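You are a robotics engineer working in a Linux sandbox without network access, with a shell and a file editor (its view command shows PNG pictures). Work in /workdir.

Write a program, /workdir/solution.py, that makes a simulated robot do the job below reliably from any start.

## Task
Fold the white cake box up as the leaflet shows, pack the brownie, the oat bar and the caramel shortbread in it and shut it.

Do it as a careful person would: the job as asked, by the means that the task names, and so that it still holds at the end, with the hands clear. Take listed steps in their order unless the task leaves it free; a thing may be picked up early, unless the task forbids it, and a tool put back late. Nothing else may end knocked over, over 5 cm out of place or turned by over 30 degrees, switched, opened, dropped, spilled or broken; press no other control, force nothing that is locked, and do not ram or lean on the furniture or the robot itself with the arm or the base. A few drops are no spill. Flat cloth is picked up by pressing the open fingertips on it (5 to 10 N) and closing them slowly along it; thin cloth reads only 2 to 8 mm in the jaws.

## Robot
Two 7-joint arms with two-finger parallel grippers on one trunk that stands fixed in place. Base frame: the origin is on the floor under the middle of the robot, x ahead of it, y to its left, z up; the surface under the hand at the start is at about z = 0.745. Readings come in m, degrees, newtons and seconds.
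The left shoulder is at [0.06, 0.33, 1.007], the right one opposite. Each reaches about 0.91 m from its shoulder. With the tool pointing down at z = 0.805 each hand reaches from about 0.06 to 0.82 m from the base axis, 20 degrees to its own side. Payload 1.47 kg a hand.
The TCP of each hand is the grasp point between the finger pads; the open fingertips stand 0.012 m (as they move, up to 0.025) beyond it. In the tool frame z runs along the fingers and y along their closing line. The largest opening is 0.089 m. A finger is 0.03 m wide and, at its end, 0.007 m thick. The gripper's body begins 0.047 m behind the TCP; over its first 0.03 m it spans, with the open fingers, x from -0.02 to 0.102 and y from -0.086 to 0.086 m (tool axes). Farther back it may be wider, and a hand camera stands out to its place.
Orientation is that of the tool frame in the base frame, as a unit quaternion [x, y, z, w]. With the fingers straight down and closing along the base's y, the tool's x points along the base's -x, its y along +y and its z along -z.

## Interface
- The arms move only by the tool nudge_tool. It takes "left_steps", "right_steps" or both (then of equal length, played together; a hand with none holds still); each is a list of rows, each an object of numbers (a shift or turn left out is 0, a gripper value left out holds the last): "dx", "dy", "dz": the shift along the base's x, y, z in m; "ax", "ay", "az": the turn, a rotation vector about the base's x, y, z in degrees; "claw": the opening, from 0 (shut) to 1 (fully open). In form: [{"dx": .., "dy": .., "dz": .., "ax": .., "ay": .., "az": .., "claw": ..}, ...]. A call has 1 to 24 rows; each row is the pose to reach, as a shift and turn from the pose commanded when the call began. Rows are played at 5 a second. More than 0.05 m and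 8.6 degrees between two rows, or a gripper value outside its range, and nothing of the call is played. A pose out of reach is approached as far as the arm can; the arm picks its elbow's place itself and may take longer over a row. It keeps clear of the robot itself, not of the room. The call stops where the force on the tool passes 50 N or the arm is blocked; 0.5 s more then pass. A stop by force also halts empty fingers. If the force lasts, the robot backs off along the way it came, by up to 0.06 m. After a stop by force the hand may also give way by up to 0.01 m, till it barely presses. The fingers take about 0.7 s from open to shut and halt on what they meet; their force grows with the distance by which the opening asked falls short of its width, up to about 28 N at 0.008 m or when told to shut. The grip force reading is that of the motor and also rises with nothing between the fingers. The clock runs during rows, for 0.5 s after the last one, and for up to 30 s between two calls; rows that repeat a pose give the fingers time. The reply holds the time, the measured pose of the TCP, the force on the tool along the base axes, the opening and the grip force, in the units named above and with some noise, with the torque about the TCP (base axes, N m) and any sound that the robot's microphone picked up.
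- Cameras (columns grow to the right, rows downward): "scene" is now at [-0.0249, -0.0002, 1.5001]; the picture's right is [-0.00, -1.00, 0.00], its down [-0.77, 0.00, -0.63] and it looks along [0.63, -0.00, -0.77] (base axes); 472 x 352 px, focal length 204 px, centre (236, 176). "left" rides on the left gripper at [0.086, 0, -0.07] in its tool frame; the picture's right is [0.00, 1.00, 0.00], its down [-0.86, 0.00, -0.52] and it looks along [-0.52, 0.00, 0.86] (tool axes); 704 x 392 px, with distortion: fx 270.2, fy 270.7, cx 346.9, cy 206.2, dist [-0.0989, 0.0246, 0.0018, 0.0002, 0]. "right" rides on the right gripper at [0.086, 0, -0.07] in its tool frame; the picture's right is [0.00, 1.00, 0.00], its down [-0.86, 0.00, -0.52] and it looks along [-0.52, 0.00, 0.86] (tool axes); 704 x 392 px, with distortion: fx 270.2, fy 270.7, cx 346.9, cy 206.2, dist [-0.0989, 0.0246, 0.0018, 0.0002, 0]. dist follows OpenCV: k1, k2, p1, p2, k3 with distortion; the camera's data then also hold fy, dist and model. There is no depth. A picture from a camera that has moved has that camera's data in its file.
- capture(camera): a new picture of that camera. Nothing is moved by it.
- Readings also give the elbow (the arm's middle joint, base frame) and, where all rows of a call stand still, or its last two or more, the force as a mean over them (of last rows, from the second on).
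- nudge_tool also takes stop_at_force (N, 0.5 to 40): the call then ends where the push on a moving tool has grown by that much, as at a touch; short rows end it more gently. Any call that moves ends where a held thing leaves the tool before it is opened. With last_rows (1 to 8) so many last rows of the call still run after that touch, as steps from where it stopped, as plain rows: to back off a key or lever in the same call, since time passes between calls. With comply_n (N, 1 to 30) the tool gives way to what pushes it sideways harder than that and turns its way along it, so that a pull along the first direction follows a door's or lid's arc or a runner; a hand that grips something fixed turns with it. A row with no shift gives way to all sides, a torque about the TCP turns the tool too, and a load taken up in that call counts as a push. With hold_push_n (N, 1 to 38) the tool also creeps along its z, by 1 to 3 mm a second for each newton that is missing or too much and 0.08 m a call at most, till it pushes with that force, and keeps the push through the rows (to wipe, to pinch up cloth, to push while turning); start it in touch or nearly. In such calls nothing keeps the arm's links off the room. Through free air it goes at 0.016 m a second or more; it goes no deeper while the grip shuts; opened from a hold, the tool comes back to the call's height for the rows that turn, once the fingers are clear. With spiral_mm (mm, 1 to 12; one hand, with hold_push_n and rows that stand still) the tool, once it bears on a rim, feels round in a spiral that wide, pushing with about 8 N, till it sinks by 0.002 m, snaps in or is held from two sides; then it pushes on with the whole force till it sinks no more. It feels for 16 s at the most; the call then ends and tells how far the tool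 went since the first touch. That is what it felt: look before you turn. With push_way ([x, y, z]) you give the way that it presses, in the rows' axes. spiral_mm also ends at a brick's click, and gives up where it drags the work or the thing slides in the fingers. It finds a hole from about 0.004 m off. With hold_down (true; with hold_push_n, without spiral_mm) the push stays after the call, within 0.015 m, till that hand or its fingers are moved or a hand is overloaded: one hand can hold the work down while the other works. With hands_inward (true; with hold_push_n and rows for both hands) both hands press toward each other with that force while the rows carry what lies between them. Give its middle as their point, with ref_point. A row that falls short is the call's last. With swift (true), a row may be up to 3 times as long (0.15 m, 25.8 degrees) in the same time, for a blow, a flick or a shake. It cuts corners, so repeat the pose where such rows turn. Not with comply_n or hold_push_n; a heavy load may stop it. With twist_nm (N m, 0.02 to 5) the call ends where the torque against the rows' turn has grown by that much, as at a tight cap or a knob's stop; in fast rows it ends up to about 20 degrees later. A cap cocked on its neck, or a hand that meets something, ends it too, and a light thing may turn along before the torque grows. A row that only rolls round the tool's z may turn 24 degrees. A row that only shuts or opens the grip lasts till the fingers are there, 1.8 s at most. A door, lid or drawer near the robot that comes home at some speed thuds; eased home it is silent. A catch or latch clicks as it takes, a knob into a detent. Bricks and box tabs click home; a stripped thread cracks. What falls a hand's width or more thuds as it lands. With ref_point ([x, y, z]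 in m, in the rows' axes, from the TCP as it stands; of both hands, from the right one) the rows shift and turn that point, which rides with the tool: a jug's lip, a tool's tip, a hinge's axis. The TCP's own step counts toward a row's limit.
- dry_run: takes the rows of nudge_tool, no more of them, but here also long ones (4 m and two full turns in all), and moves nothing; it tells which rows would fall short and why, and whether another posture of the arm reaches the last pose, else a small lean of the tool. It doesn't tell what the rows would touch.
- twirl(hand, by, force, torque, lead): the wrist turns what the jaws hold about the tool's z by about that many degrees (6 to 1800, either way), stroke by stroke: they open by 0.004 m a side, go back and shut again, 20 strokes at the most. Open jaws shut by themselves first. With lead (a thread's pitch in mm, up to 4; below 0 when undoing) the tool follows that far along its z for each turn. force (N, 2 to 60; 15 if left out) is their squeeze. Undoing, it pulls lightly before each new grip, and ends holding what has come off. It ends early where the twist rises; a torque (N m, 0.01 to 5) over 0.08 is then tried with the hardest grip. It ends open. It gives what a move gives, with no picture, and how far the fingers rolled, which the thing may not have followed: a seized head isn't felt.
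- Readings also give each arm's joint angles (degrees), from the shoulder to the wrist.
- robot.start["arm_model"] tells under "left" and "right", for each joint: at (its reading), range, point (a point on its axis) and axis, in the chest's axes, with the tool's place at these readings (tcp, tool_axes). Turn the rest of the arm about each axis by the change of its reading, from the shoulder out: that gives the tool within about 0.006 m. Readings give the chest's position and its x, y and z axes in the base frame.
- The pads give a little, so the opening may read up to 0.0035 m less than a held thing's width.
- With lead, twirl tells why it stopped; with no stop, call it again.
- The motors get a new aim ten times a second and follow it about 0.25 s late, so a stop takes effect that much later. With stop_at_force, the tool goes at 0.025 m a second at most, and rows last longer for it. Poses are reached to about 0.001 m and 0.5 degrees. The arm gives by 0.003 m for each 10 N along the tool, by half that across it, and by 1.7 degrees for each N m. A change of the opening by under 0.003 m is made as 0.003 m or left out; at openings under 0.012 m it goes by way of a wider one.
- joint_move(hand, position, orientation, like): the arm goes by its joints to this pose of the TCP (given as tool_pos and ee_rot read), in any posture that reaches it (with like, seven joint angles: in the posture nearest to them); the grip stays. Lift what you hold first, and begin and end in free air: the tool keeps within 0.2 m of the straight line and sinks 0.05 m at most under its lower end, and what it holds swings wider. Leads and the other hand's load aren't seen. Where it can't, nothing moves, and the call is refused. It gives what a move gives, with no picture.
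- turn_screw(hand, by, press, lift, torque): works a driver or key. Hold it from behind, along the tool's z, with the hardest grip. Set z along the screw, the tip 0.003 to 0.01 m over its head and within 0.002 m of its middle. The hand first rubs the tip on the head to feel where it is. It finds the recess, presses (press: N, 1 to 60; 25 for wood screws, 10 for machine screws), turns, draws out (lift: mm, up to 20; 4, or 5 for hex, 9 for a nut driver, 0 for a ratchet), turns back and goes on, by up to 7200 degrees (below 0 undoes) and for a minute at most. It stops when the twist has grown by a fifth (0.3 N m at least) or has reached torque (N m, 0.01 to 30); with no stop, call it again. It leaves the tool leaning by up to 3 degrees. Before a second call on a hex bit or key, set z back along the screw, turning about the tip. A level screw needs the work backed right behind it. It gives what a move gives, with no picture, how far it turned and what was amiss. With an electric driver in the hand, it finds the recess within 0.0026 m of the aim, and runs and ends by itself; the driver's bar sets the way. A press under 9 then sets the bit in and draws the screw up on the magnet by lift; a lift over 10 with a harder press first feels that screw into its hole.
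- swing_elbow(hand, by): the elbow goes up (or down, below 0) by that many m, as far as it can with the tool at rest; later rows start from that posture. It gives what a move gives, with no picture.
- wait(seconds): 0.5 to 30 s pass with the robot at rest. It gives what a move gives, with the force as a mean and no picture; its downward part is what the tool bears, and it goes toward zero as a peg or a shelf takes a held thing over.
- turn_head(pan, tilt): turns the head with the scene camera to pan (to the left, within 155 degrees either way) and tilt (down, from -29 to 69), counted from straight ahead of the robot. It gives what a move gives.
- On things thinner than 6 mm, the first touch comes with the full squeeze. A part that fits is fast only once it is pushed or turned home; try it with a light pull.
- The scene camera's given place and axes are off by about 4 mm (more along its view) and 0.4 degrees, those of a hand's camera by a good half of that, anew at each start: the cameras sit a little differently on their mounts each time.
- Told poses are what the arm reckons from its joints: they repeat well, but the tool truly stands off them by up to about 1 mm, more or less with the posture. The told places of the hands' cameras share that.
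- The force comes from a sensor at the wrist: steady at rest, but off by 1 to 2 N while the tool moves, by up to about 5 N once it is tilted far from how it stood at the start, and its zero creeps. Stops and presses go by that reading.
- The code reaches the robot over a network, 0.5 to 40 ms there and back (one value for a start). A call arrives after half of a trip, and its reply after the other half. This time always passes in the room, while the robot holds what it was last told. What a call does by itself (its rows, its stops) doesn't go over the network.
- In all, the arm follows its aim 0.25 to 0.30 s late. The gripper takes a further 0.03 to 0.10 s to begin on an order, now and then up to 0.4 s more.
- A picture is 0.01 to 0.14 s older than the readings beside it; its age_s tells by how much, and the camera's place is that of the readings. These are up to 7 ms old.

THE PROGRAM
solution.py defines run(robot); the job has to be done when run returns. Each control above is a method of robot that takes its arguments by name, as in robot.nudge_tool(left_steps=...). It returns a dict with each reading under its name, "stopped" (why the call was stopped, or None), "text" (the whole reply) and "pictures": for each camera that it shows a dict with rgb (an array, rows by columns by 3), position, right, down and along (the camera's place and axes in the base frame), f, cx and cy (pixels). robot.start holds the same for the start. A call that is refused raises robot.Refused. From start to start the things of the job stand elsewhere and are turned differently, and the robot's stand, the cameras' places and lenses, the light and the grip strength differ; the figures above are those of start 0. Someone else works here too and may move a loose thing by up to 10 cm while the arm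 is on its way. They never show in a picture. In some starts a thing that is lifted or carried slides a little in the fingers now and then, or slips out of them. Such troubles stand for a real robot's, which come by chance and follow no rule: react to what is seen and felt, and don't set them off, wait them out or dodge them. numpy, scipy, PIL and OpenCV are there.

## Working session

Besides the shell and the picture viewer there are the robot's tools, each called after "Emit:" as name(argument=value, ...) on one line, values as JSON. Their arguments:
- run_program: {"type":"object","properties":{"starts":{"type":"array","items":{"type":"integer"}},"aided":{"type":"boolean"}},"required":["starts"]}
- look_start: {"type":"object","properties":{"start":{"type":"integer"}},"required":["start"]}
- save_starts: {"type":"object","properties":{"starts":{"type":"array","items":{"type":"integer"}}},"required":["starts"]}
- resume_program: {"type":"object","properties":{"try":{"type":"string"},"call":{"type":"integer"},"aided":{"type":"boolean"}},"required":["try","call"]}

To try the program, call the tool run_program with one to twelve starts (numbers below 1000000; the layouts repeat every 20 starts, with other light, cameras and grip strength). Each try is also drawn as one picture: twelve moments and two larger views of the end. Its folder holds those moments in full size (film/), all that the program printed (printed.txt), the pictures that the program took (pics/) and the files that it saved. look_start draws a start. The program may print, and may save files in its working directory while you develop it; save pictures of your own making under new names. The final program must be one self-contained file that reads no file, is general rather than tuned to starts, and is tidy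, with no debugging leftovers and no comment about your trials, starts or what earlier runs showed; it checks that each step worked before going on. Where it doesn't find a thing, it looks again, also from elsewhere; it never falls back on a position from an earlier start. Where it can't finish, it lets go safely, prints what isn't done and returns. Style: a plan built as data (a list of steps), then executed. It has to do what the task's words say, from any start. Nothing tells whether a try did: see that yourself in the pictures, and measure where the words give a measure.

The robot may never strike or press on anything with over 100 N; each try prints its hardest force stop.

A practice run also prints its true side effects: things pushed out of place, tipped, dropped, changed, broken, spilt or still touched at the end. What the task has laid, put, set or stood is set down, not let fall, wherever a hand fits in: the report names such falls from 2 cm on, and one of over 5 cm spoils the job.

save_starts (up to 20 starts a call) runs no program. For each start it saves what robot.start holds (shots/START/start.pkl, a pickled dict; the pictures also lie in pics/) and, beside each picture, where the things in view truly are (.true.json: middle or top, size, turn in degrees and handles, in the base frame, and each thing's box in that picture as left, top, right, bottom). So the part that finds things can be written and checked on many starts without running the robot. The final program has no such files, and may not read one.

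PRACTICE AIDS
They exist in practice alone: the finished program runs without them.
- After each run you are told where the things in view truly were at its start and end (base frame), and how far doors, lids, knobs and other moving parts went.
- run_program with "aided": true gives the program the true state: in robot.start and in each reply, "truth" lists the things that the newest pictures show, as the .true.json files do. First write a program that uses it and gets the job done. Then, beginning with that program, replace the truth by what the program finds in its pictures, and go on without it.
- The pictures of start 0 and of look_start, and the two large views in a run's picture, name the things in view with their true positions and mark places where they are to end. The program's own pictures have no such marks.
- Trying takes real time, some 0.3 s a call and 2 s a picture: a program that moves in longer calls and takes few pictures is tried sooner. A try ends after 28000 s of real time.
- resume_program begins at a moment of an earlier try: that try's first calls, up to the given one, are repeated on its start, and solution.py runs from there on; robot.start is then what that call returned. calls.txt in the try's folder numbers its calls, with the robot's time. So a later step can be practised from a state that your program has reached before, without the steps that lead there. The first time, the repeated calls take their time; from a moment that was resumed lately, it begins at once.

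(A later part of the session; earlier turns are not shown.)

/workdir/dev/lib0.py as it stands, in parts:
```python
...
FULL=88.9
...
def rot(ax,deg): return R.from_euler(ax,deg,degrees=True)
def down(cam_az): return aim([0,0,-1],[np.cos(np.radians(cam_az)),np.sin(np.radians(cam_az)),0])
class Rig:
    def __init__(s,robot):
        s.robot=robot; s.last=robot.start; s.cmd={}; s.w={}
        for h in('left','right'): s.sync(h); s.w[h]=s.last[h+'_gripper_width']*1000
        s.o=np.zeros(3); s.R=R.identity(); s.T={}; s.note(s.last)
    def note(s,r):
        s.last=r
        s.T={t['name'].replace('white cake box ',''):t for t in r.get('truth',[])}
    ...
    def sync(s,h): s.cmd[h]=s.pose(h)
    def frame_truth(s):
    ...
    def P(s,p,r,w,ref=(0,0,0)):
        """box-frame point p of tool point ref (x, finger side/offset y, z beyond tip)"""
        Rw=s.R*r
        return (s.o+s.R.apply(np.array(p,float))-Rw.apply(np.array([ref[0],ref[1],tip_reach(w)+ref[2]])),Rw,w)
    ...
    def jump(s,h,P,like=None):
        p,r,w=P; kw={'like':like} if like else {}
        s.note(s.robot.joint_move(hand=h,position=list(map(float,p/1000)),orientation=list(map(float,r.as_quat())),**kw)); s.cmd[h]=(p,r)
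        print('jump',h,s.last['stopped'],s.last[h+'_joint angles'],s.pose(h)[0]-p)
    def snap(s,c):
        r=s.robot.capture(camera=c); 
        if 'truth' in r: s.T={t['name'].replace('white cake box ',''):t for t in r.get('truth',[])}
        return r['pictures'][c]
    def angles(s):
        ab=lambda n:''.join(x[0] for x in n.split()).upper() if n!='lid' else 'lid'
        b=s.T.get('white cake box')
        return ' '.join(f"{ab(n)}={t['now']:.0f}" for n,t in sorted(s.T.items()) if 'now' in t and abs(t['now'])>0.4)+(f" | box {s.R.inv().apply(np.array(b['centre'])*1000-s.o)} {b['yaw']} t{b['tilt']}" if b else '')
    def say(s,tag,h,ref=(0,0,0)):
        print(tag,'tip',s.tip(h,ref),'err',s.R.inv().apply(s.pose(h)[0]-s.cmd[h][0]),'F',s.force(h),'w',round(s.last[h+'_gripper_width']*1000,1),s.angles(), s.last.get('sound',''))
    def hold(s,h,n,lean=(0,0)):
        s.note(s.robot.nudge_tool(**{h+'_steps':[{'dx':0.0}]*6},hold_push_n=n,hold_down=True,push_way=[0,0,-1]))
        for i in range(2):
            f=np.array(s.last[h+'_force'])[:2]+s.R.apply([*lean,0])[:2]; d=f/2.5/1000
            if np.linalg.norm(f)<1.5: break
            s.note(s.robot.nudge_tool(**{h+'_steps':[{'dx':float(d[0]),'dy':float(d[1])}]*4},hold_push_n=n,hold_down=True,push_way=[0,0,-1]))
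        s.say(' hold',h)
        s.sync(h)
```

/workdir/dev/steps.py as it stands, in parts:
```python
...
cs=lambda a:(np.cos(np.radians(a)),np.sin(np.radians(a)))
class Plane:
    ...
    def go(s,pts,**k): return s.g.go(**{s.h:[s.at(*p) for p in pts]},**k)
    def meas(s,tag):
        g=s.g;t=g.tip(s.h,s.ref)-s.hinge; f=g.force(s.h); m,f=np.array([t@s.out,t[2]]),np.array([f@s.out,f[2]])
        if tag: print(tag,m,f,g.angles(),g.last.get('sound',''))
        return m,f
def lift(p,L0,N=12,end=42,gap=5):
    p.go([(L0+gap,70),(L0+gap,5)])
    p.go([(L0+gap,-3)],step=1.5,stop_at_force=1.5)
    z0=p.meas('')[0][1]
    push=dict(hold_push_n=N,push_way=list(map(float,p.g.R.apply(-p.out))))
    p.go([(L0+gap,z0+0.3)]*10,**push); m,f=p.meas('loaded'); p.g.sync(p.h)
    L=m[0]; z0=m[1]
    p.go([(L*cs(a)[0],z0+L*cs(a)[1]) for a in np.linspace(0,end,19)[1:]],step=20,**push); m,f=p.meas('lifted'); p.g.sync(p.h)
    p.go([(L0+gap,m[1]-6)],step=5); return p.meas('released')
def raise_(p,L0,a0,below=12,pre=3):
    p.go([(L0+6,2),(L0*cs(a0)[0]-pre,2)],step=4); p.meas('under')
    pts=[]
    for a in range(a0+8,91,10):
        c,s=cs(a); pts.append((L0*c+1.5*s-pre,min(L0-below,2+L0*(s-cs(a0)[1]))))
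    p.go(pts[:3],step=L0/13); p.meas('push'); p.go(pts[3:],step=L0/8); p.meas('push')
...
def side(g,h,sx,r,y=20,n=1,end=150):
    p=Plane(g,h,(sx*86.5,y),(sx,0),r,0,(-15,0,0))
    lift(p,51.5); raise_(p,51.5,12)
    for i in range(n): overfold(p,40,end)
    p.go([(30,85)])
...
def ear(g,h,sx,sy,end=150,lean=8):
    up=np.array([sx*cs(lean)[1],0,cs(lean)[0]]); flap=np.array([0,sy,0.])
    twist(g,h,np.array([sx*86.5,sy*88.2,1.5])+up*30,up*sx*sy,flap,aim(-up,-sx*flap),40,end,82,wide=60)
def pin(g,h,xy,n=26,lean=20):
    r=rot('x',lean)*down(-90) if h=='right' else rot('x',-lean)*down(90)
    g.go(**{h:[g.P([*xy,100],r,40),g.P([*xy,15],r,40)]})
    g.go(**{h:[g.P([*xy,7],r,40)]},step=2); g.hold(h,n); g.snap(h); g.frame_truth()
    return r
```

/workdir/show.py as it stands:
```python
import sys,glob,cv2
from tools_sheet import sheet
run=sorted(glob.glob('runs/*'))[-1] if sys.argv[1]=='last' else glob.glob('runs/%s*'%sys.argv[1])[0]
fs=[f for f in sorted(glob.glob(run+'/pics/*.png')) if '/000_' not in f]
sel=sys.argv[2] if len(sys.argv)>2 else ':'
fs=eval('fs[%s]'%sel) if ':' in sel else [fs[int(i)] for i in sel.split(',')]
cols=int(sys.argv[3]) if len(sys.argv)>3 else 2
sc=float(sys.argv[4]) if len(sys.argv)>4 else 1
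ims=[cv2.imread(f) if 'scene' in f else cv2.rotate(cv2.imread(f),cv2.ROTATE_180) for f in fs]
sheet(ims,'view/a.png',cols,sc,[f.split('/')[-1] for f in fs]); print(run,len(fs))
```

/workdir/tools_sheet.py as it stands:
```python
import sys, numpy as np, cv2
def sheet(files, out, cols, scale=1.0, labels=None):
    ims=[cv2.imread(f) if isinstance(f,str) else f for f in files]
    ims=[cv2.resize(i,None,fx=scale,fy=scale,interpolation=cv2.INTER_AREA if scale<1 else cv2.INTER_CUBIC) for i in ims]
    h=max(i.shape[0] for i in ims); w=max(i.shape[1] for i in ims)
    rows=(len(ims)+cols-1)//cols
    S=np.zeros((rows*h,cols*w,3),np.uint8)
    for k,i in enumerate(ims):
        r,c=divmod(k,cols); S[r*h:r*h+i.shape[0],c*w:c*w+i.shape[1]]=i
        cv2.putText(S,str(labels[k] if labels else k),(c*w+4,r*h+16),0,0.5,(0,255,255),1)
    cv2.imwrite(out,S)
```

```bash
cd /workdir; sed 's/RBE.*RS=77//' runs/017*/printed.txt
```

```text
frame [515.4 150.4 745. ] -0.95
start [57.3  1. ] [0.  0.2]  | box [-0.4 -0.4  1. ] -1.0 t0 
hold tip [ 3.4 17.1  7.2] err [0. 0. 0.] F [-3.1  0.  26.1] w 42.0  | box [-0.4 -0.4  1. ] -1.0 t0 
in 0 [55.6  1.2] [0.1 0.1]  | box [-0.4 -0.4  1. ] -1.0 t0 
    hold tip [ 3.4 17.1  7.2] err [0. 0. 0.] F [-3.2 -0.3 26.1] w 42.0  | box [-0.4 -0.4  1. ] -1.0 t0 
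in 1 [53.9  1. ] [0.6 1.6]  | box [-0.4 -0.4  1. ] -1.0 t0 
    hold tip [ 3.4 17.1  7.2] err [0. 0. 0.] F [-3.2 -0.2 26.1] w 42.0  | box [-0.4 -0.4  1. ] -1.0 t0 
in 2 [52.2  0.8] [1.8 3.7]  | box [-0.4 -0.4  1. ] -1.0 t0 
    hold tip [ 3.4 17.1  7.2] err [0. 0. 0.] F [-3.3 -0.1 26.8] w 42.0  | box [-0.4 -0.4  1. ] -1.0 t0 
in 3 [50.7  0.6] [1.8 2.7]  | box [ 0.6 -0.4  1. ] -1.0 t0 
    hold tip [ 3.4 17.1  7.2] err [0. 0. 0.] F [-3.2 -0.3 26. ] w 42.0  | box [ 0.6 -0.4  1. ] -1.0 t0 
in 4 [50.7  0.6] [3.3 4.3]  | box [ 0.6 -0.4  1. ] -1.0 t0 
    hold tip [ 3.3 17.1  7.3] err [-0.1 -0.   0.1] F [-2.8 -0.3 25.5] w 42.0  | box [ 0.6 -0.4  1. ] -1.0 t0 
in 5 [50.6  0.7] [4.9 4.1]  | box [ 0.6 -0.4  1. ] -1.0 t0 
    hold tip [ 3.3 17.1  7.3] err [-0.1 -0.   0.1] F [-3.  -0.1 25.8] w 42.0  | box [ 0.6 -0.4  1. ] -1.0 t0 
in 6 [50.6  0.6] [7.3 4.7]  | box [ 0.6 -0.4  1. ] -1.0 t0 
    hold tip [ 3.3 17.1  7.3] err [-0.1 -0.   0.1] F [-2.9  0.1 25.7] w 42.0  | box [ 0.6 -0.4  1. ] -1.0 t0 
in 7 [50.5  0.6] [9.2 6. ]  | box [ 0.6 -0.4  1. ] -1.0 t0 
    hold tip [ 3.4 17.1  7.3] err [0.  0.  0.1] F [-2.9 -0.  25.6] w 42.0  | box [ 0.6 -0.4  1. ] -1.0 t0 
in 8 [50.4  0.6] [10.5  6.6]  | box [ 0.6 -0.4  1. ] -1.0 t0 
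    hold tip [ 3.4 17.1  7.3] err [0.  0.  0.1] F [-2.5 -0.  25.5] w 42.0  | box [ 0.6 -0.4  1. ] -1.0 t0 
in 9 [49.3  0.7] [11.8  6.7]  | box [1.6 0.6 1. ] -1.0 t0 
    hold tip [ 4.4 17.3  7.4] err [0.9 0.1 0.2] F [-1.2 -0.  24.5] w 42.3  | box [1.6 0.6 1. ] -1.0 t0 
in 10 [48.8  0.6] [12.7  6.9]  | box [1.6 0.6 1. ] -1.0 t0 
    hold tip [ 4.9 17.4  7.4] err [1.4 0.2 0.1] F [-1.   0.7 26.1] w 42.9  | box [1.6 0.6 1. ] -1.0 t0 
in 11 [46.7  0.7] [11.4  6. ]  | box [3.6 0.6 1. ] -1.0 t0 
    hold tip [ 6.1 17.6  7.2] err [ 2.4  0.3 -0.1] F [ 0.8  0.7 24.5] w 42.9  | box [3.6 0.6 1. ] -1.0 t0 
```

```bash
cd /workdir; python3 - <<'E'
s=open('/workdir/dev/lib0.py').read()
a=s.index("    def hold(")
s=s[:a]+'''    def hold(s,h,n,lean=(0,0)):
        opt=dict(hold_push_n=n,hold_down=True,push_way=[0,0,-1])
        s.note(s.robot.nudge_tool(**{h+'_steps':[{'dx':0.0}]*6},**opt))
        for i in range(4):
            f=np.array(s.last[h+'_force'])[:2]+s.R.apply([*lean,0])[:2]; d=f/1.7/1000
            if np.linalg.norm(f)<1.5: break
            s.note(s.robot.nudge_tool(**{h+'_steps':[{'dx':float(d[0]*k),'dy':float(d[1]*k)} for k in(.33,.66,1,1,1)]},**opt))
        s.say(f' hold {i}',h)
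        s.sync(h)
'''
open('/workdir/dev/lib0.py','w').write(s)
s=open('/workdir/dev/steps.py').read()
a=s.index("def lift("); b=s.index("def raise_(")
s=s[:a]+'''def lift(p,L0,N=13,end=34,gap=5):
    p.go([(L0+gap,70),(L0+gap,5)])
    p.go([(L0+gap,-3)],step=1.5,stop_at_force=1.5)
    z0=p.meas('')[0][1]
    c=np.array([L0-N/3,z0-0.3]); p.go([(L0+gap,z0),c],step=1.5)
    for i in range(4):
        m,f=p.meas('')
        if abs(N-f[0])<N/12 and m[1]<z0+0.5: break
        c+=[-(N-f[0])/1.6,min(0,z0-m[1])+max(0,f[1]-1.5)/3.5]; p.go([c],step=1)
    m,f=p.meas(f'loaded {i}'); off=c-m; L=m[0]
    def arc(a):
        c,s=cs(a); return np.array([(L+off[0])*c-off[1]*s,z0+(L+off[0])*s+off[1]*c])
    p.go([arc(b) for b in np.linspace(0,end,13)[1:]],step=20); m,f=p.meas(f'arc')
    p.go([(L0+gap,m[1]-6)],step=5); return p.meas('released')
'''+s[b:]
s=s.replace("def pin(g,h,xy,n=26,lean=20):","def pin(g,h,xy,n=26,push=(0,0),lean=20):").replace("g.hold(h,n); g.snap","g.hold(h,n,push); g.snap")
s=s.replace("raise_(p,51.5,12)","raise_(p,51.5,6,pre=4)")
s+='''
def front_wall(g,h):
    p=Plane(g,h,(0,-91.5),(0,-1),rot('x',-1.5)*down(-90),0,(-15,0,0))
    lift(p,108.5,N=7,end=26); raise_(p,108.5,6,below=14,pre=3); g.snap('left')
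    pts=[(-3.3+42*cs(a)[0]+1.5*cs(a)[1],52.7+42*cs(a)[1]-1.5*cs(a)[0]) for a in range(100,181,10)]
    p.go(pts[:3],step=8); p.meas('roll'); p.go(pts[3:6],step=8); p.meas('roll');  p.go(pts[6:],step=8); p.meas('roll'); g.snap('left')
'''
open('/workdir/dev/steps.py','w').write(s)
E
cat > dev/e6.py <<'E'
def run(robot):
    g=Rig(robot); g.frame_truth()
    rL=down(0); rR=down(-90)
    g.jump('right',g.P([0,-200,200],rR,FULL),like=[30,20,0,90,0,70,130])
    g.jump('left',g.P([0,150,200],rL,FULL),like=[20,20,0,90,0,70,0])
    g.snap('right'); g.snap('left'); g.frame_truth()
    g.go(left=[g.P([140,80,100],rL,0)])
    rH=pin(g,'right',(0,-15),push=(6,0))
    side(g,'left',1,rot('y',1.5)*rL,n=2,end=170)
    g.go(left=[g.P([50,200,120],down(90),40)],right=[g.P([0,-15,100],rH,40),g.P([-60,-160,120],down(0),0),g.P([-150,-160,120],down(90),0),g.P([-160,-100,120],down(180),0)])
    rH=pin(g,'left',(0,15),push=(-6,0))
    side(g,'right',-1,rot('y',-1.5)*down(180),y=-20,n=2,end=170)
    g.go(right=[g.P([-130,-130,100],down(90),0),g.P([-130,-130,100],down(0),0),g.P([-130,-130,100],rR,0)])
    g.go(left=[g.P([0,15,30],rH,40),g.P([0,60,30],rH,40)]); pin(g,'left',(0,60),24,push=(0,-4))
    ear(g,'right',-1,-1,155); g.snap('left'); ear(g,'right',1,-1,155); g.snap('left')
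    g.go(right=[g.P([0,-200,100],rR,0)]); g.snap('right'); g.frame_truth()
    front_wall(g,'right')
E
cat dev/lib0.py dev/steps.py dev/e6.py > solution.py
```

```text
(no output)
```

Emit:
run_program(starts=[2], aided=true)

```text
start 2: the program ran to its end; ended at 186 s after 100 calls; force stops 0; side effects: cake box is still touched; picture: runs/018_start2/film.png
truly, at the start (base frame, m): white cake box middle [0.518, 0.152, 0.746], turned -1.0 degrees; brownie middle [0.614, -0.191, 0.765], turned 131.0 degrees; white cake box inside top [0.518, 0.153, 0.748], turned -1.0 degrees; oat bar middle [0.542, -0.245, 0.764], turned 124.0 degrees; caramel shortbread middle [0.469, -0.298, 0.764], turned 129.0 degrees; white cake box left side middle [0.406, 0.154, 0.746], turned to 0.0 degrees (shut 90.0, open 0.0); white cake box left front ear middle [0.403, 0.036, 0.746], turned to -0.0 degrees (shut 90.0, open 0.0); white cake box front wall middle [0.515, 0.034, 0.746], turned to -0.0 degrees (shut 90.0, open 0.0); white cake box wall top middle [0.515, 0.005, 0.746], turned to -0.0 degrees (shut 90.0, open 0.0); white cake box inner wall middle [0.514, -0.023, 0.746], turned to 0.0 degrees (shut 90.0, open 0.0); white cake box left back ear middle [0.408, 0.271, 0.746], turned to 0.0 degrees (shut 90.0, open 0.0); white cake box back wall middle [0.52, 0.269, 0.746], turned to -0.0 degrees (shut 90.0, open 0.0); white cake box right side middle [0.63, 0.149, 0.746], turned to 0.0 degrees (shut 90.0, open 0.0); serving slate middle [0.542, -0.245, 0.749], turned 127.0 degrees; white cake box right front ear middle [0.627, 0.032, 0.746], turned to -0.0 degrees (shut 90.0, open 0.0); white cake box right back ear middle [0.632, 0.266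, 0.746], turned to 0.0 degrees (shut 90.0, open 0.0)
truly, at the end (base frame, m): white cake box middle [0.511, 0.148, 0.746], turned -1.0 degrees; brownie middle [0.614, -0.191, 0.765], turned 131.0 degrees; white cake box inside top [0.511, 0.15, 0.748], turned -1.0 degrees; oat bar middle [0.542, -0.245, 0.764], turned 124.0 degrees; caramel shortbread middle [0.469, -0.298, 0.764], turned 129.0 degrees; white cake box back wall middle [0.514, 0.266, 0.747], turned to 0.4 degrees (shut 90.0, open 0.0); white cake box left front ear middle [0.448, 0.056, 0.776], turned to 78.1 degrees (shut 90.0, open 0.0); white cake box right front ear middle [0.573, 0.053, 0.777], turned to 78.0 degrees (shut 90.0, open 0.0); white cake box front wall middle [0.509, 0.031, 0.747], turned to 0.6 degrees (shut 90.0, open 0.0); white cake box right back ear middle [0.61, 0.263, 0.77], turned to -9.6 degrees (shut 90.0, open 0.0); white cake box right side middle [0.603, 0.147, 0.772], turned to 78.8 degrees (shut 90.0, open 0.0); white cake box wall top middle [0.508, 0.002, 0.747], turned to -0.7 degrees (shut 90.0, open 0.0); white cake box left side middle [0.421, 0.15, 0.772], turned to 81.5 degrees (shut 90.0, open 0.0); white cake box left back ear middle [0.409, 0.263, 0.769], turned to -30.6 degrees (shut 90.0, open 0.0); white cake box inner wall middle [0.508, -0.026, 0.747], turned to -0.5 degrees (shut 90.0, open 0.0); white cake box lid middle [0.516, 0.378, 0.747], turned to -0.4 degrees (shut 90.0, open 0.0)
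truly, parts that move: white cake box left side turns from 90 (shut) to 0 (open) degrees: 0 at the start, 0 to 152.6 on the way, 81.5 at the end; white cake box left front ear turns from 90 (shut) to 0 (open) degrees: -0 at the start, -45.7 to 152.9 on the way, 78.1 at the end; white cake box front wall turns from 90 (shut) to 0 (open) degrees: -0 at the start, -0 to 14.6 on the way, 0.6 at the end; white cake box wall top turns from 90 (shut) to 0 (open) degrees: -0 at the start, -0.7 to 14.2 on the way, -0.7 at the end; white cake box inner wall turns from 90 (shut) to 0 (open) degrees: 0 at the start, -0.5 to 13 on the way, -0.5 at the end; white cake box left back ear turns from 90 (shut) to 0 (open) degrees: 0 at the start, -45.6 to 0.1 on the way, -30.6 at the end; white cake box back wall turns from 90 (shut) to 0 (open) degrees: -0 at the start, -0 to 0.4 on the way, 0.4 at the end; white cake box right side turns from 90 (shut) to 0 (open) degrees: 0 at the start, 0 to 145.6 on the way, 78.8 at the end
 3.2 LBE=-31 LS=82 RBE=-10 RFE=-10 RS=78 | box [-0.2 -0.4  1. ] -1.0 t0 
twist 90 tip [-51.4 -88.2  36.5] err [-0.3 -0.   0. ] F [-2.3 -1.3  0.6] w 3.2 LBE=-31 LFE=90 LS=82 RBE=-10 RFE=-10 RS=78 | box [-0.2 -0.4  1. ] -1.0 t0 
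twist 155 tip [-72.2 -53.6  33.6] err [ 1.7 -1.5  0.3] F [ 1.  -2.2  1. ] w 3.5 LBE=-31 LFE=153 LS=82 RBE=-10 RFE=-10 RS=78 | box [ 0.8 -0.4  1. ] -1.0 t0 
back tip [-50.7 -94.5  36.3] err [ 0.8 -0.8 -0.1] F [ 0.2 -3.2  1.7] w 3.2 LBE=-31 LFE=82 LS=82 RBE=-10 RFE=-10 RS=78 | box [ 0.8 -0.4  1. ] -1.0 t0 
free tip [-61.5 -92.9 105.6] err [-0.2  0.7 -0.4] F [-0.4 -0.1  0. ] w 24.1 LBE=-31 LFE=78 LS=82 RBE=-10 RS=78 | box [ 0.8 -0.4  1. ] -1.0 t0 
gripped tip [  90.9 -127.6   30.7] err [ 0.2  0.6 -0.3] F [0.9 0.1 0.8] w 2.9 LBE=-31 LFE=78 LS=82 RBE=-10 RS=82 | box [ 0.8 -0.4  1. ] -1.0 t0 
twist 90 tip [ 52.1 -88.9  35.7] err [ 1.  -0.6 -0.8] F [ 2.2 -1.8 -0.2] w 2.9 LBE=-31 LFE=78 LS=82 RBE=-10 RFE=90 RS=82 | box [-0.2 -0.4  1. ] -1.0 t0 
twist 155 tip [ 72.9 -54.6  33.1] err [-0.9 -2.6 -0.3] F [-2.4 -8.3  3.3] w 3.2 LBE=-31 LFE=78 LS=82 RBE=-10 RFE=153 RS=81 | box [-0.2 -0.4  1. ] -1.0 t0 
back tip [ 52.  -94.8  35.9] err [ 0.5 -1.  -0.5] F [ 1.7 -2.2  0.5] w 3.2 LBE=-31 LFE=78 LS=82 RBE=-10 RFE=82 RS=82 | box [-0.2 -0.4  1. ] -1.0 t0 
free tip [ 60.3 -93.1 105.5] err [-0.8  0.6 -0.5] F [0.1 0.1 0.4] w 24.1 LBE=-31 LFE=78 LS=82 RBE=-10 RFE=78 RS=79 | box [-0.2 -0.4  1. ] -1.0 t0 
frame [511.2 148.6 745. ] -1.16
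loaded 3 [107.2   0.2] [7.9 2.7] LBE=-31 LFE=78 LS=82 RBE=-10 RFE=78 RS=79 | box [-0.2 -0.6  1. ] -1.0 t0 
arc [95.9 44.3] [5.8 1.3] FW=13 IW=11 LBE=-31 LFE=78 LS=82 RBE=-10 RFE=78 RS=79 WT=12 | box [-0.2  0.4  1. ] -1.0 t0 
released [113.1  37.9] [-0.2 -0.1] LBE=-31 LFE=78 LS=82 RBE=-10 RFE=78 RS=79 | box [-0.2  0.4  1. ] -1.0 t0 
under [106.9   1.4] [4.  1.1] LBE=-31 LFE=78 LS=82 RBE=-10 RFE=78 RS=79 | box [-0.2  0.4  1. ] -1.0 t0 
push [91.9 50.3] [5.8 1.5] FW=15 IW=13 LBE=-31 LFE=78 LS=82 RBE=-10 RFE=78 RS=79 WT=14 | box [-0.2  0.4  1. ] -1.0 t0 
push [ 9.6 94.2] [-0.1  0. ] FW=1 IW=-0 LBE=-31 LFE=78 LS=82 RBE=-10 RFE=78 RS=79 WT=-1 | box [-0.2  0.4  1. ] -1.0 t0 
roll [-23.7  89.9] [-0.1  0. ] FW=1 IW=-0 LBE=-31 LFE=78 LS=82 RBE=-10 RFE=78 RS=79 WT=-1 | box [-0.2 -0.6  1. ] -1.0 t0 
roll [-39.4  75. ] [-0.2  0.3] FW=1 IW=-0 LBE=-31 LFE=78 LS=82 RBE=-10 RFE=78 RS=79 WT=-1 | box [-0.2 -0.6  1. ] -1.0 t0 
roll [-45.6  54.1] [-0.1  0.2] FW=1 IW=-0 LBE=-31 LFE=78 LS=82 RBE=-10 RFE=78 RS=79 WT=-1 | box [-0.2 -0.6  1. ] -1.0 t0
```

```bash
cd /workdir; head -c 5000 runs/018*/printed.txt; python3 show.py last -6: 2 1
```

```text
frame [517.8 151.6 745. ] -1.13
jump right None [36.9, 12.9, -5.6, 102.5, 1.4, 64.9, 121.7] [ 0.1 -0.4  0.3]
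jump left None [9.8, -0.7, -6.4, 119.3, 0.1, 61.6, 2.2] [0.2 0.4 0.2]
frame [518.  151.6 745. ] -1.24
 hold 3 tip [  2.2 -13.6   8. ] err [2.2 1.2 0.7] F [-5.3 -0.6 26.3] w 42.3  | box [1.  0.4 1. ] -1.0 t0 
frame [518.8 152.4 745. ] -1.13
loaded 3 [50.1  0.7] [13.4  0.3]  | box [-0.8  0.6  1. ] -1.0 t0 
arc [44.  23.4] [12.2  0.4] RS=27 | box [-0.8  0.6  1. ] -1.0 t0 
released [55.9 17.8] [0.1 0. ] RS=8 | box [-0.8  0.6  1. ] -1.0 t0 
under [48.9  2.8] [ 4.3 -0.1] RS=9 | box [-0.8  0.6  1. ] -1.0 t0 
push [40.6 24.1] [ 4.7 -2.7] RS=36 | box [-0.8  0.6  1. ] -1.0 t0 
push [ 4.9 41.5] [3.7 1.5] RS=84 | box [-0.8  0.6  1. ] -1.0 t0 
over [-31.4  25. ] [ 3.6 20. ] RBE=-16 RFE=-16 RS=143 | box [-0.8  0.6  1. ] -1.0 t0 
 free [29.6 40.2] [-0.1  0.1] RBE=-6 RFE=-6 RS=73 | box [-0.8  0.6  1. ] -1.0 t0 
over [-32.8  24.2] [ 2.9 19.8] RBE=-23 RFE=-23 RS=146 | box [-0.8  0.6  1. ] -1.0 t0 
 free [29.3 40. ] [0.  0.2] RBE=-10 RFE=-10 RS=79 | box [-0.8  0.6  1. ] -1.0 t0 
  NOTE ['stopped in row 3 (right hand): the held thing left the tool; the commanded pose is now the measured one']
 hold 3 tip [-2.5 15.   6.7] err [-3.4 -0.2 -0.7] F [ 6.2 -0.1 24.8] w 44.1 RBE=-10 RFE=-10 RS=78 | box [-0.7 -3.4  1. ] -1.0 t0 
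frame [517.5 149.4 745. ] -0.85
loaded 2 [50.7  0.8] [12.9  4.9] RBE=-10 RFE=-10 RS=78 | box [-0.5 -0.4  1. ] -1.0 t0 
arc [46.2 20.7] [15.1  0.9] LS=23 RBE=-10 RFE=-10 RS=78 | box [ 0.5 -0.4  1. ] -1.0 t0 
released [56.5 14.3] [0.1 0.1] LS=6 RBE=-10 RFE=-10 RS=78 | box [ 0.5 -0.4  1. ] -1.0 t0 
under [49.9  0.9] [3.6 1.4] LS=5 RBE=-10 RFE=-10 RS=78 | box [ 0.5 -0.4  1. ] -1.0 t0 
push [45.5 22. ] [ 6.9 -2.5] LS=26 RBE=-10 RFE=-10 RS=78 | box [ 0.5 -0.4  1. ] -1.0 t0 
push [ 5.4 39.9] [3.4 1.7] LS=84 RBE=-10 RFE=-10 RS=78 | box [ 0.5 -0.4  1. ] -1.0 t0 
over [-33.  23.] [15.6 23.8] LBE=-28 LFE=-28 LS=148 RBE=-10 RFE=-10 RS=78 | box [0.5 0.6 1. ] -1.0 t0 
 free [29.3 39.6] [0.1 0.1] LBE=-16 LFE=-16 LS=76 RBE=-10 RFE=-10 RS=78 | box [0.5 0.6 1. ] -1.0 t0 
over [-35.2  20.6] [14.4 20.3] LBE=-46 LFE=-46 LS=153 RBE=-10 RFE=-10 RS=78 | box [0.5 0.6 1. ] -1.0 t0 
 free [29.6 39.8] [-0.  0.] LBE=-31 LFE=-31 LS=82 RBE=-10 RFE=-10 RS=78 | box [0.5 0.6 1. ] -1.0 t0 
  NOTE ['stopped in row 3 (left hand): the held thing left the tool; the commanded pose is now the measured one']
 hold 3 tip [-0.3 59.8  7.1] err [-0.7 -0.4 -0. ] F [-0.6  4.3 23.5] w 42.0 LBE=-31 LFE=-30 LS=81 RBE=-10 RS=78 | box [-6.5 -0.5  1. ] -1.0 t0 
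frame [511.2 149.4 745. ] -1.04
gripped tip [ -90.6 -128.3   31. ] err [ 0.1 -0.2  0.1] F [-1.9  0.7  0.2] w 3.2 LBE=-31 LS=82 RBE=-10 RFE=-10 RS=78 | box [-0.2 -0.4  1. ] -1.0 t0 
twist 90 tip [-51.4 -88.2  36.5] err [-0.3 -0.   0. ] F [-2.3 -1.3  0.6] w 3.2 LBE=-31 LFE=90 LS=82 RBE=-10 RFE=-10 RS=78 | box [-0.2 -0.4  1. ] -1.0 t0 
twist 155 tip [-72.2 -53.6  33.6] err [ 1.7 -1.5  0.3] F [ 1.  -2.2  1. ] w 3.5 LBE=-31 LFE=153 LS=82 RBE=-10 RFE=-10 RS=78 | box [ 0.8 -0.4  1. ] -1.0 t0 
back tip [-50.7 -94.5  36.3] err [ 0.8 -0.8 -0.1] F [ 0.2 -3.2  1.7] w 3.2 LBE=-31 LFE=82 LS=82 RBE=-10 RFE=-10 RS=78 | box [ 0.8 -0.4  1. ] -1.0 t0 
free tip [-61.5 -92.9 105.6] err [-0.2  0.7 -0.4] F [-0.4 -0.1  0. ] w 24.1 LBE=-31 LFE=78 LS=82 RBE=-10 RS=78 | box [ 0.8 -0.4  1. ] -1.0 t0 
gripped tip [  90.9 -127.6   30.7] err [ 0.2  0.6 -0.3] F [0.9 0.1 0.8] w 2.9 LBE=-31 LFE=78 LS=82 RBE=-10 RS=82 | box [ 0.8 -0.4  1. ] -1.0 t0 
twist 90 tip [ 52.1 -88.9  35.7] err [ 1.  -0.6 -0.8] F [ 2.2 -1.8 -0.2] w 2.9 LBE=-31 LFE=78 LS=82 RBE=-10 RFE=90 RS=82 | box [-0.2 -0.4  1. ] -1.0 t0 
twist 155 tip [ 72.9 -54.6  33.1] err [-0.9 -2.6 -0.3] F [-2.4 -8.3  3.3] w 3.2 LBE=-31 LFE=78 LS=82 RBE=-10 RFE=153 RS=81 | box [-0.2 -0.4  1. ] -1.0 t0 
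back tip [ 52.  -94.8  35.9] err [ 0.5 -1.  -0.5] F [ 1.7 -2.2  0.5] w 3.2 LBE=-31 LFE=78 LS=82 RBE=-10 RFE=82 RS=82 | box [-0.2 -0.4  1. ] -1.0 t0 
free tip [ 60.3 -93.1 105.5] err [-0.8  0.6 -0.5] F [0.1 0.1 0.4] w 24.1 LBE=-31 LFE=78 LS=82 RBE=-10 RFE=78 RS=79 | box [-0.2 -0.4  1. ] -1.0 t0 
frame [511.2 148.6 745. ] -1.16
loaded 3 [107.2   0.2] [7.9 2.7] LBE=-31 LFE=78 LS=82 RBE=-10 RFE=78 RS=79 | box [-0.2 -0.6  1. ] -1.0 t0 
arc [95.9 44.3] [5.8 1.3] FW=13 IW=11 LBE=-31 LFE=78 LS=82 RBE=-10 RFE=78 RS=79 WT=12 | box [-0.2  0.4  1. ] -1.0 t0 
released [113.1  37.9] [-0.2 -0.1] LBE=-31 LFE=78 LS=82 RBE=-10 RFE=78 RS=79 | box [-0.2  0.4  1. ] -1.0 t0 
under [106.9   1.4] [4.  1.1] LBE=-31 LFE=78 LS=82 RBE=-10 RFE=78 RS=79 | box [-0.2  0.4  1. ] -1.0 t0 
push [91.9 50.3] [5.8 1.5] FW=15 IW=13 LBE=-31 LFE=78 LS=82 RBE=-10 RFE=78 RS=79 WT=14 | box [-0.2  0.4  1. ] -1.0 t0 
push [ 9.6 94.2] [-0.1  0. ] FW=1 IW=-0 LBE=-31 LFE=78 LS=82 RBE=-10 RFE=78 RS=79 WT=-1 | box [-0.2  0.4  1. ] -1.0 t0 
roll [-23.7  89.9] [-0.1  0. ] FW=1 IW=-0 LBE=-31 LFE=78 LS=82 RBE=-10 RFE=78 RS=79 WT=-1 | box [-0.2 -0.6  1. ] -1.0 t0 
roll [-39.4  75. ] [-0.2  0.3] FW=1 IW=-0 LBE=-31 LFE=78 LS=82 RBE=-10 RFE=78 Rruns/018_start2 6
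```

View /workdir/view/a.png

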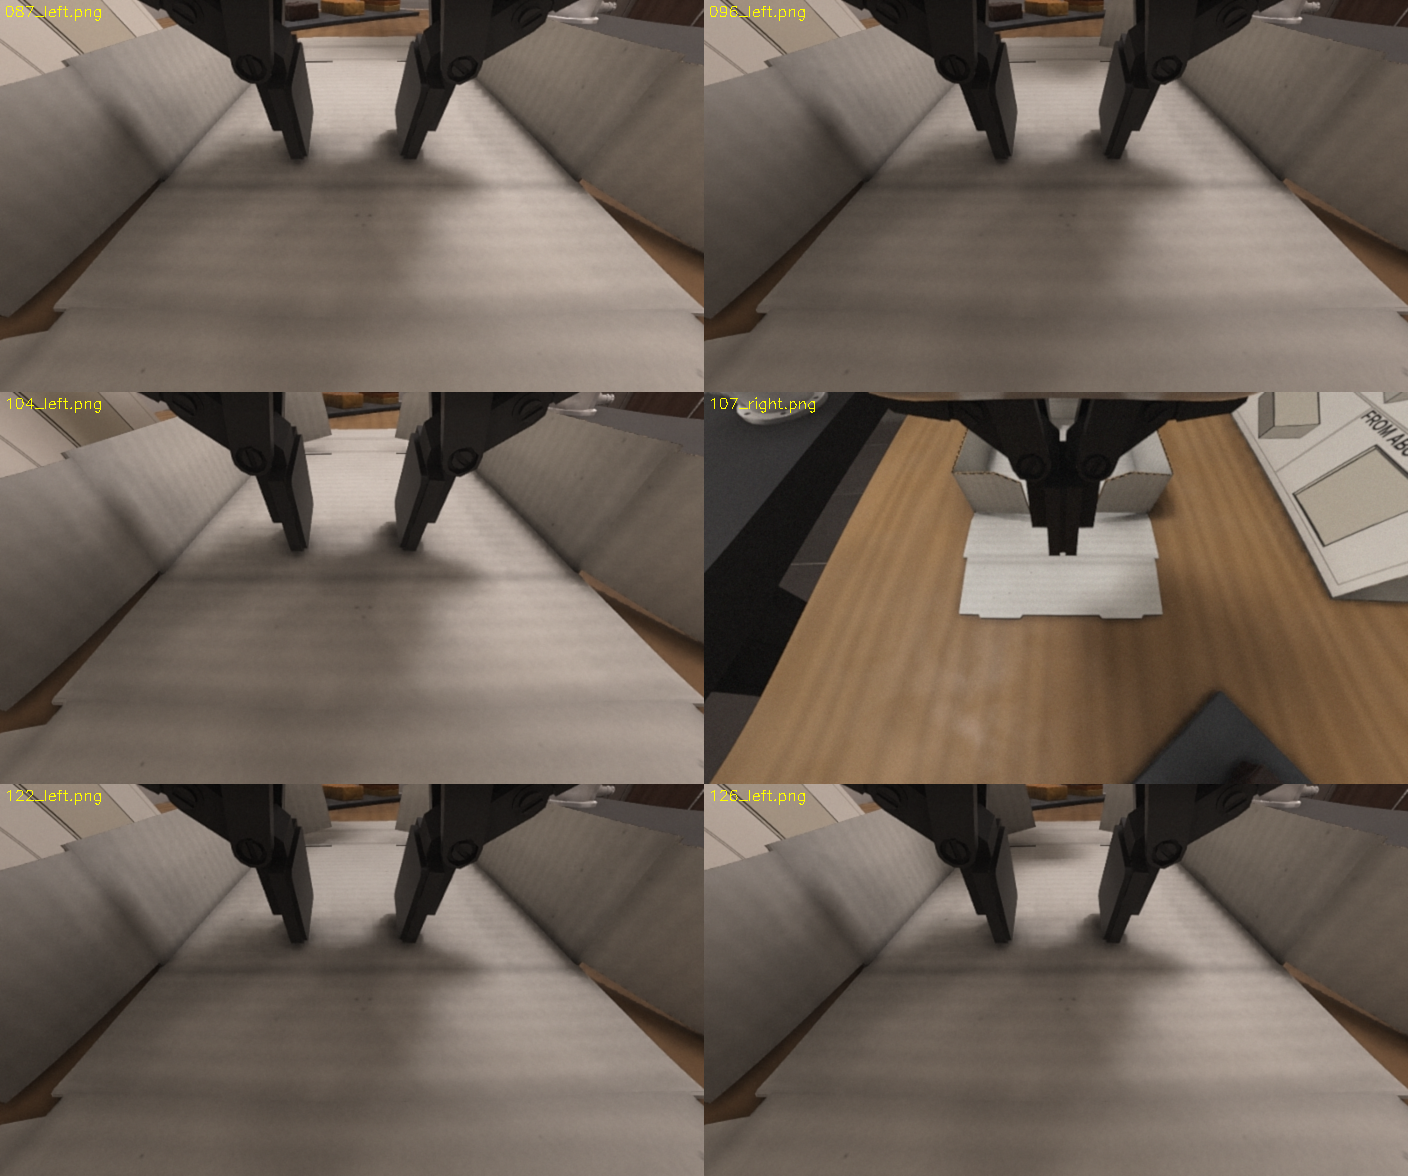

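```bash
cd /workdir
grep -n capture runs/018*/calls.txt | tail -4
python3 - <<'E'
s=open('/workdir/dev/lib0.py').read()
s=s.replace("if 'now' in t and abs(t['now'])>0.4)+(f\" | box {s.R.inv().apply(np.array(b['centre'])*1000-s.o)} {b['yaw']} t{b['tilt']}\" if b else '')","if 'now' in t and abs(t['now'])>0.4 and (s.show is None or ab(n) in s.show))+(f\" | {s.R.inv().apply(np.array(b['centre'])*1000-s.o).round().astype(int)} {b['yaw']:.0f} t{b['tilt']}\" if b else '')")
s=s.replace("s.cmd={}; s.w={}","s.cmd={}; s.w={}; s.show=None")
open('/workdir/dev/lib0.py','w').write(s)
s=open('/workdir/dev/steps.py').read()
a=s.index("def front_wall(")
s=s[:a]+'''def front_wall(g,h):
    r=rot('x',-1.5)*down(-90)
    lift(Plane(g,h,(0,-146),(0,-1),r,0,(-15,0,0)),54,N=11,end=60)
    p=Plane(g,h,(0,-91.5),(0,-1),r,0,(-15,0,0))
    p.go([(114,2),(104,2)],step=4); p.meas('under')
    for a in range(15,100,10):
        c,s=cs(a); L=np.interp(a,(5,25),(105,101)); p.go([(L*c,L*s-10)],step=6); p.meas(f'up {a}')
    for a in range(110,181,10):
        p.go([(-3.3+42*cs(a)[0]+1.5*cs(a)[1],52.7+42*cs(a)[1]-1.5*cs(a)[0])],step=6); p.meas(f'roll {a}')
    g.snap('left'); g.snap('right')
'''
open('/workdir/dev/steps.py','w').write(s)
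E
cat > dev/e5.py <<'E'
def run(robot):
    g=Rig(robot); g.snap('left'); g.snap('right'); g.frame_truth(); g.w['right']=0; g.w['left']=40
    g.show=('FW','WT','IW','LS','RS','LFE','RFE')
    front_wall(g,'right')
E
cat dev/lib0.py dev/steps.py dev/e5.py > solution.py
```

```text
81:81 157.8 s capture
83:83 161.0 s capture
96:96 182.1 s capture
100:100 185.9 s capture
```

Emit:
resume_program(try="018_start2", call=83, aided=true)

```text
start 2: the program ran to its end; ended at 195 s after 30 calls; force stops 0; side effects: cake box is still touched; cake box inner is still touched; picture: runs/019_start2/film.png
truly, at the start (base frame, m): white cake box middle [0.518, 0.152, 0.746], turned -1.0 degrees; brownie middle [0.614, -0.191, 0.765], turned 131.0 degrees; white cake box inside top [0.518, 0.153, 0.748], turned -1.0 degrees; oat bar middle [0.542, -0.245, 0.764], turned 124.0 degrees; caramel shortbread middle [0.469, -0.298, 0.764], turned 129.0 degrees; white cake box left side middle [0.406, 0.154, 0.746], turned to 0.0 degrees (shut 90.0, open 0.0); white cake box left front ear middle [0.403, 0.036, 0.746], turned to -0.0 degrees (shut 90.0, open 0.0); white cake box front wall middle [0.515, 0.034, 0.746], turned to -0.0 degrees (shut 90.0, open 0.0); white cake box wall top middle [0.515, 0.005, 0.746], turned to -0.0 degrees (shut 90.0, open 0.0); white cake box inner wall middle [0.514, -0.023, 0.746], turned to 0.0 degrees (shut 90.0, open 0.0); white cake box left back ear middle [0.408, 0.271, 0.746], turned to 0.0 degrees (shut 90.0, open 0.0); white cake box back wall middle [0.52, 0.269, 0.746], turned to -0.0 degrees (shut 90.0, open 0.0); white cake box right side middle [0.63, 0.149, 0.746], turned to 0.0 degrees (shut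 90.0, open 0.0); serving slate middle [0.542, -0.245, 0.749], turned 127.0 degrees; white cake box right front ear middle [0.627, 0.032, 0.746], turned to -0.0 degrees (shut 90.0, open 0.0); white cake box right back ear middle [0.632, 0.266, 0.746], turned to 0.0 degrees (shut 90.0, open 0.0)
truly, at the end (base frame, m): white cake box middle [0.512, 0.149, 0.746], turned -1.0 degrees; brownie middle [0.614, -0.191, 0.765], turned 131.0 degrees; white cake box inside top [0.512, 0.151, 0.748], turned -1.0 degrees; oat bar middle [0.542, -0.245, 0.764], turned 124.0 degrees; caramel shortbread middle [0.469, -0.298, 0.764], turned 129.0 degrees; white cake box inner wall middle [0.511, 0.086, 0.804], turned to 76.9 degrees (shut 90.0, open 0.0); white cake box wall top middle [0.511, 0.06, 0.801], turned to 12.0 degrees (shut 90.0, open 0.0); white cake box back wall middle [0.514, 0.267, 0.747], turned to 0.2 degrees (shut 90.0, open 0.0); white cake box front wall middle [0.511, 0.059, 0.772], turned to 91.6 degrees (shut 90.0, open 0.0); white cake box left front ear middle [0.449, 0.067, 0.776], turned to 98.7 degrees (shut 90.0, open 0.0); white cake box right front ear middle [0.574, 0.063, 0.778], turned to 96.0 degrees (shut 90.0, open 0.0); white cake box right back ear middle [0.61, 0.264, 0.77], turned to -9.5 degrees (shut 90.0, open 0.0); white cake box right side middle [0.604, 0.148, 0.772], turned to 78.0 degrees (shut 90.0, open 0.0); white cake box left side middle [0.421, 0.151, 0.772], turned to 80.8 degrees (shut 90.0, open 0.0); white cake box left back ear middle [0.409, 0.264, 0.769], turned to -30.5 degrees (shut 90.0, open 0.0); white cake box lid middle [0.515, 0.379, 0.747], turned to -0.2 degrees (shut 90.0, open 0.0)
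truly, parts that move: white cake box left side turns from 90 (shut) to 0 (open) degrees: 0 at the start, 0 to 152.6 on the way, 80.8 at the end; white cake box left front ear turns from 90 (shut) to 0 (open) degrees: -0 at the start, -45.7 to 152.9 on the way, 98.7 at the end; white cake box front wall turns from 90 (shut) to 0 (open) degrees: -0 at the start, -0 to 91.6 on the way, 91.6 at the end; white cake box wall top turns from 90 (shut) to 0 (open) degrees: -0 at the start, -0 to 15.4 on the way, 12 at the end; white cake box inner wall turns from 90 (shut) to 0 (open) degrees: 0 at the start, 0 to 76.9 on the way, 76.9 at the end; white cake box left back ear turns from 90 (shut) to 0 (open) degrees: 0 at the start, -45.6 to 0.1 on the way, -30.5 at the end; white cake box back wall turns from 90 (shut) to 0 (open) degrees: -0 at the start, -0 to 0.3 on the way, 0.2 at the end; white cake box right side turns from 90 (shut) to 0 (open) degrees: 0 at the start, 0 to 145.6 on the way, 78 at the end
frame [511.2 148.6 745. ] -1.16
loaded 3 [52.6  0.2] [10.7  1.9] LFE=78 LS=82 RFE=78 RS=79 | [0 0 1] -1 t0 
arc [24.  40.5] [4.1 2.4] IW=50 LFE=78 LS=82 RFE=78 RS=79 WT=15 | [1 1 1] -1 t0 
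released [59.2 34.7] [-0.2  0. ] IW=22 LFE=78 LS=82 RFE=78 RS=79 WT=4 | [1 1 1] -1 t0 
under [103.7   1.7] [-0.1  0.1] IW=22 LFE=78 LS=82 RFE=78 RS=79 WT=4 | [1 1 1] -1 t0 
up 15 [99.9 16.8] [1.6 0.2] FW=3 IW=23 LFE=78 LS=82 RFE=78 RS=79 WT=5 | [1 1 1] -1 t0 
up 25 [91.5 33.4] [ 1.2 -0.2] FW=8 IW=30 LFE=78 LS=82 RFE=78 RS=79 WT=8 | [1 1 1] -1 t0 
up 35 [82.8 47.8] [ 1.6 -0.2] FW=12 IW=35 LFE=78 LS=82 RFE=78 RS=79 WT=10 | [1 1 1] -1 t0 
up 45 [71.9 61.1] [ 2.  -0.2] FW=16 IW=42 LFE=78 LS=82 RFE=78 RS=79 WT=13 | [1 1 1] -1 t0 
up 55 [57.7 72.5] [2.2 0.5] FW=25 IW=44 LFE=78 LS=82 RFE=78 RS=79 WT=14 | [1 1 1] -1 t0 
up 65 [43.2 81.2] [2.5 0.9] FW=35 IW=45 LFE=78 LS=82 RFE=78 RS=79 WT=14 | [1 1 1] -1 t0 
up 75 [25.9 88.1] [2.3 1.6] FW=46 IW=46 LFE=78 LS=81 RFE=78 RS=79 WT=15 | [1 1 1] -1 t0 
up 85 [ 9.  91.2] [1.9 2.2] FW=57 IW=46 LFE=82 LS=81 RFE=80 RS=78 WT=15 | [1 1 1] -1 t0 
up 95 [-8.6 91.3] [1.2 2. ] FW=68 IW=47 LFE=85 LS=81 RFE=83 RS=76 WT=15 | [1 1 1] -1 t0 
roll 110 [-16.1  92.2] [1.3 1.3] FW=75 IW=43 LFE=86 LS=81 RFE=85 RS=76 WT=13 | [1 0 1] -1 t0 
roll 120 [-23.3  91.2] [0.7 2.6] FW=80 IW=42 LFE=88 LS=81 RFE=87 RS=76 WT=13 | [1 0 1] -1 t0 
roll 130 [-29.3  86.9] [0.5 2.6] FW=83 IW=46 LFE=88 LS=81 RFE=87 RS=76 WT=14 | [1 0 1] -1 t0 
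roll 140 [-35.5  82.2] [0.3 3.3] FW=87 IW=48 LFE=89 LS=81 RFE=89 RS=76 WT=14 | [1 0 1] -1 t0 
roll 150 [-40.1  77.4] [0.  3.8] FW=89 IW=53 LFE=89 LS=81 RFE=92 RS=76 WT=15 | [1 0 1] -1 t0 
roll 160 [-44.   71.6] [-0.4  4.7] FW=91 IW=60 LFE=92 LS=81 RFE=95 RS=77 WT=15 | [1 0 1] -1 t0 
roll 170 [-45.8  64.8] [0.6 5.6] FW=91 IW=71 LFE=97 LS=81 RFE=96 RS=77 WT=12 | [1 0 1] -1 t0 
roll 180 [-46.3  60. ] [2.8 9.4] FW=92 IW=77 LFE=99 LS=81 RFE=96 RS=78 WT=12 | [1 0 1] -1 t0
```

```bash
cd /workdir; tail -2 runs/019*/calls.txt
cat >> dev/steps.py <<'E'
def roll(g,h):
    def at(din,dout,z,r=down(0)): return g.P([0,-91.5-(din+dout)/2,z],r,dout-din)
    g.go(**{h:[g.P([0,-91.5+38,60],down(0),0)]},step=5); g.say('spun',h)
    g.go(**{h:[at(-38,6,60)]},step=2); g.say('open',h); g.snap('left')
    for psi in range(10,91,10):
        c,s=cs(psi)
        g.go(**{h:[at(-(3.5+4.6*psi/90)-35*c,np.interp(psi,(10,40),(6,1.5)),60-6*psi/90-35*s)]},step=2); g.say(f'psi {psi}',h); print('   grip',g.last[h+'_grasp_force'])
        if psi in(40,70): g.snap('left')
    P=at(-8.1,1.5,19); g.go(**{h:[(P[0],P[1],0)]*3}); g.say('pinch',h); g.snap('left')
    g.go(**{h:[at(-20,12,19)]},step=3); g.say('open',h)
    g.go(**{h:[at(-20,12,120)]}); g.snap('left'); g.snap(h); g.say('free',h)
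E
cat > dev/e5.py <<'E'
def run(robot):
    g=Rig(robot); g.snap('right'); g.snap('left'); g.frame_truth(); g.w['right']=0; g.w['left']=40
    g.show=('FW','WT','IW','LS','RS','LFE','RFE')
    p,r=g.cmd['right']; g.cmd['right']=g.P([0,-91.5+45.3,54.2],rot('x',-1.5)*down(-90),0,(-15,0,0))[:2]; print(g.cmd['right'][0]-p)
    roll(g,'right')
E
cat dev/lib0.py dev/steps.py dev/e5.py > solution.py
```

```text
112 194.9 s capture
113 194.9 s capture
```

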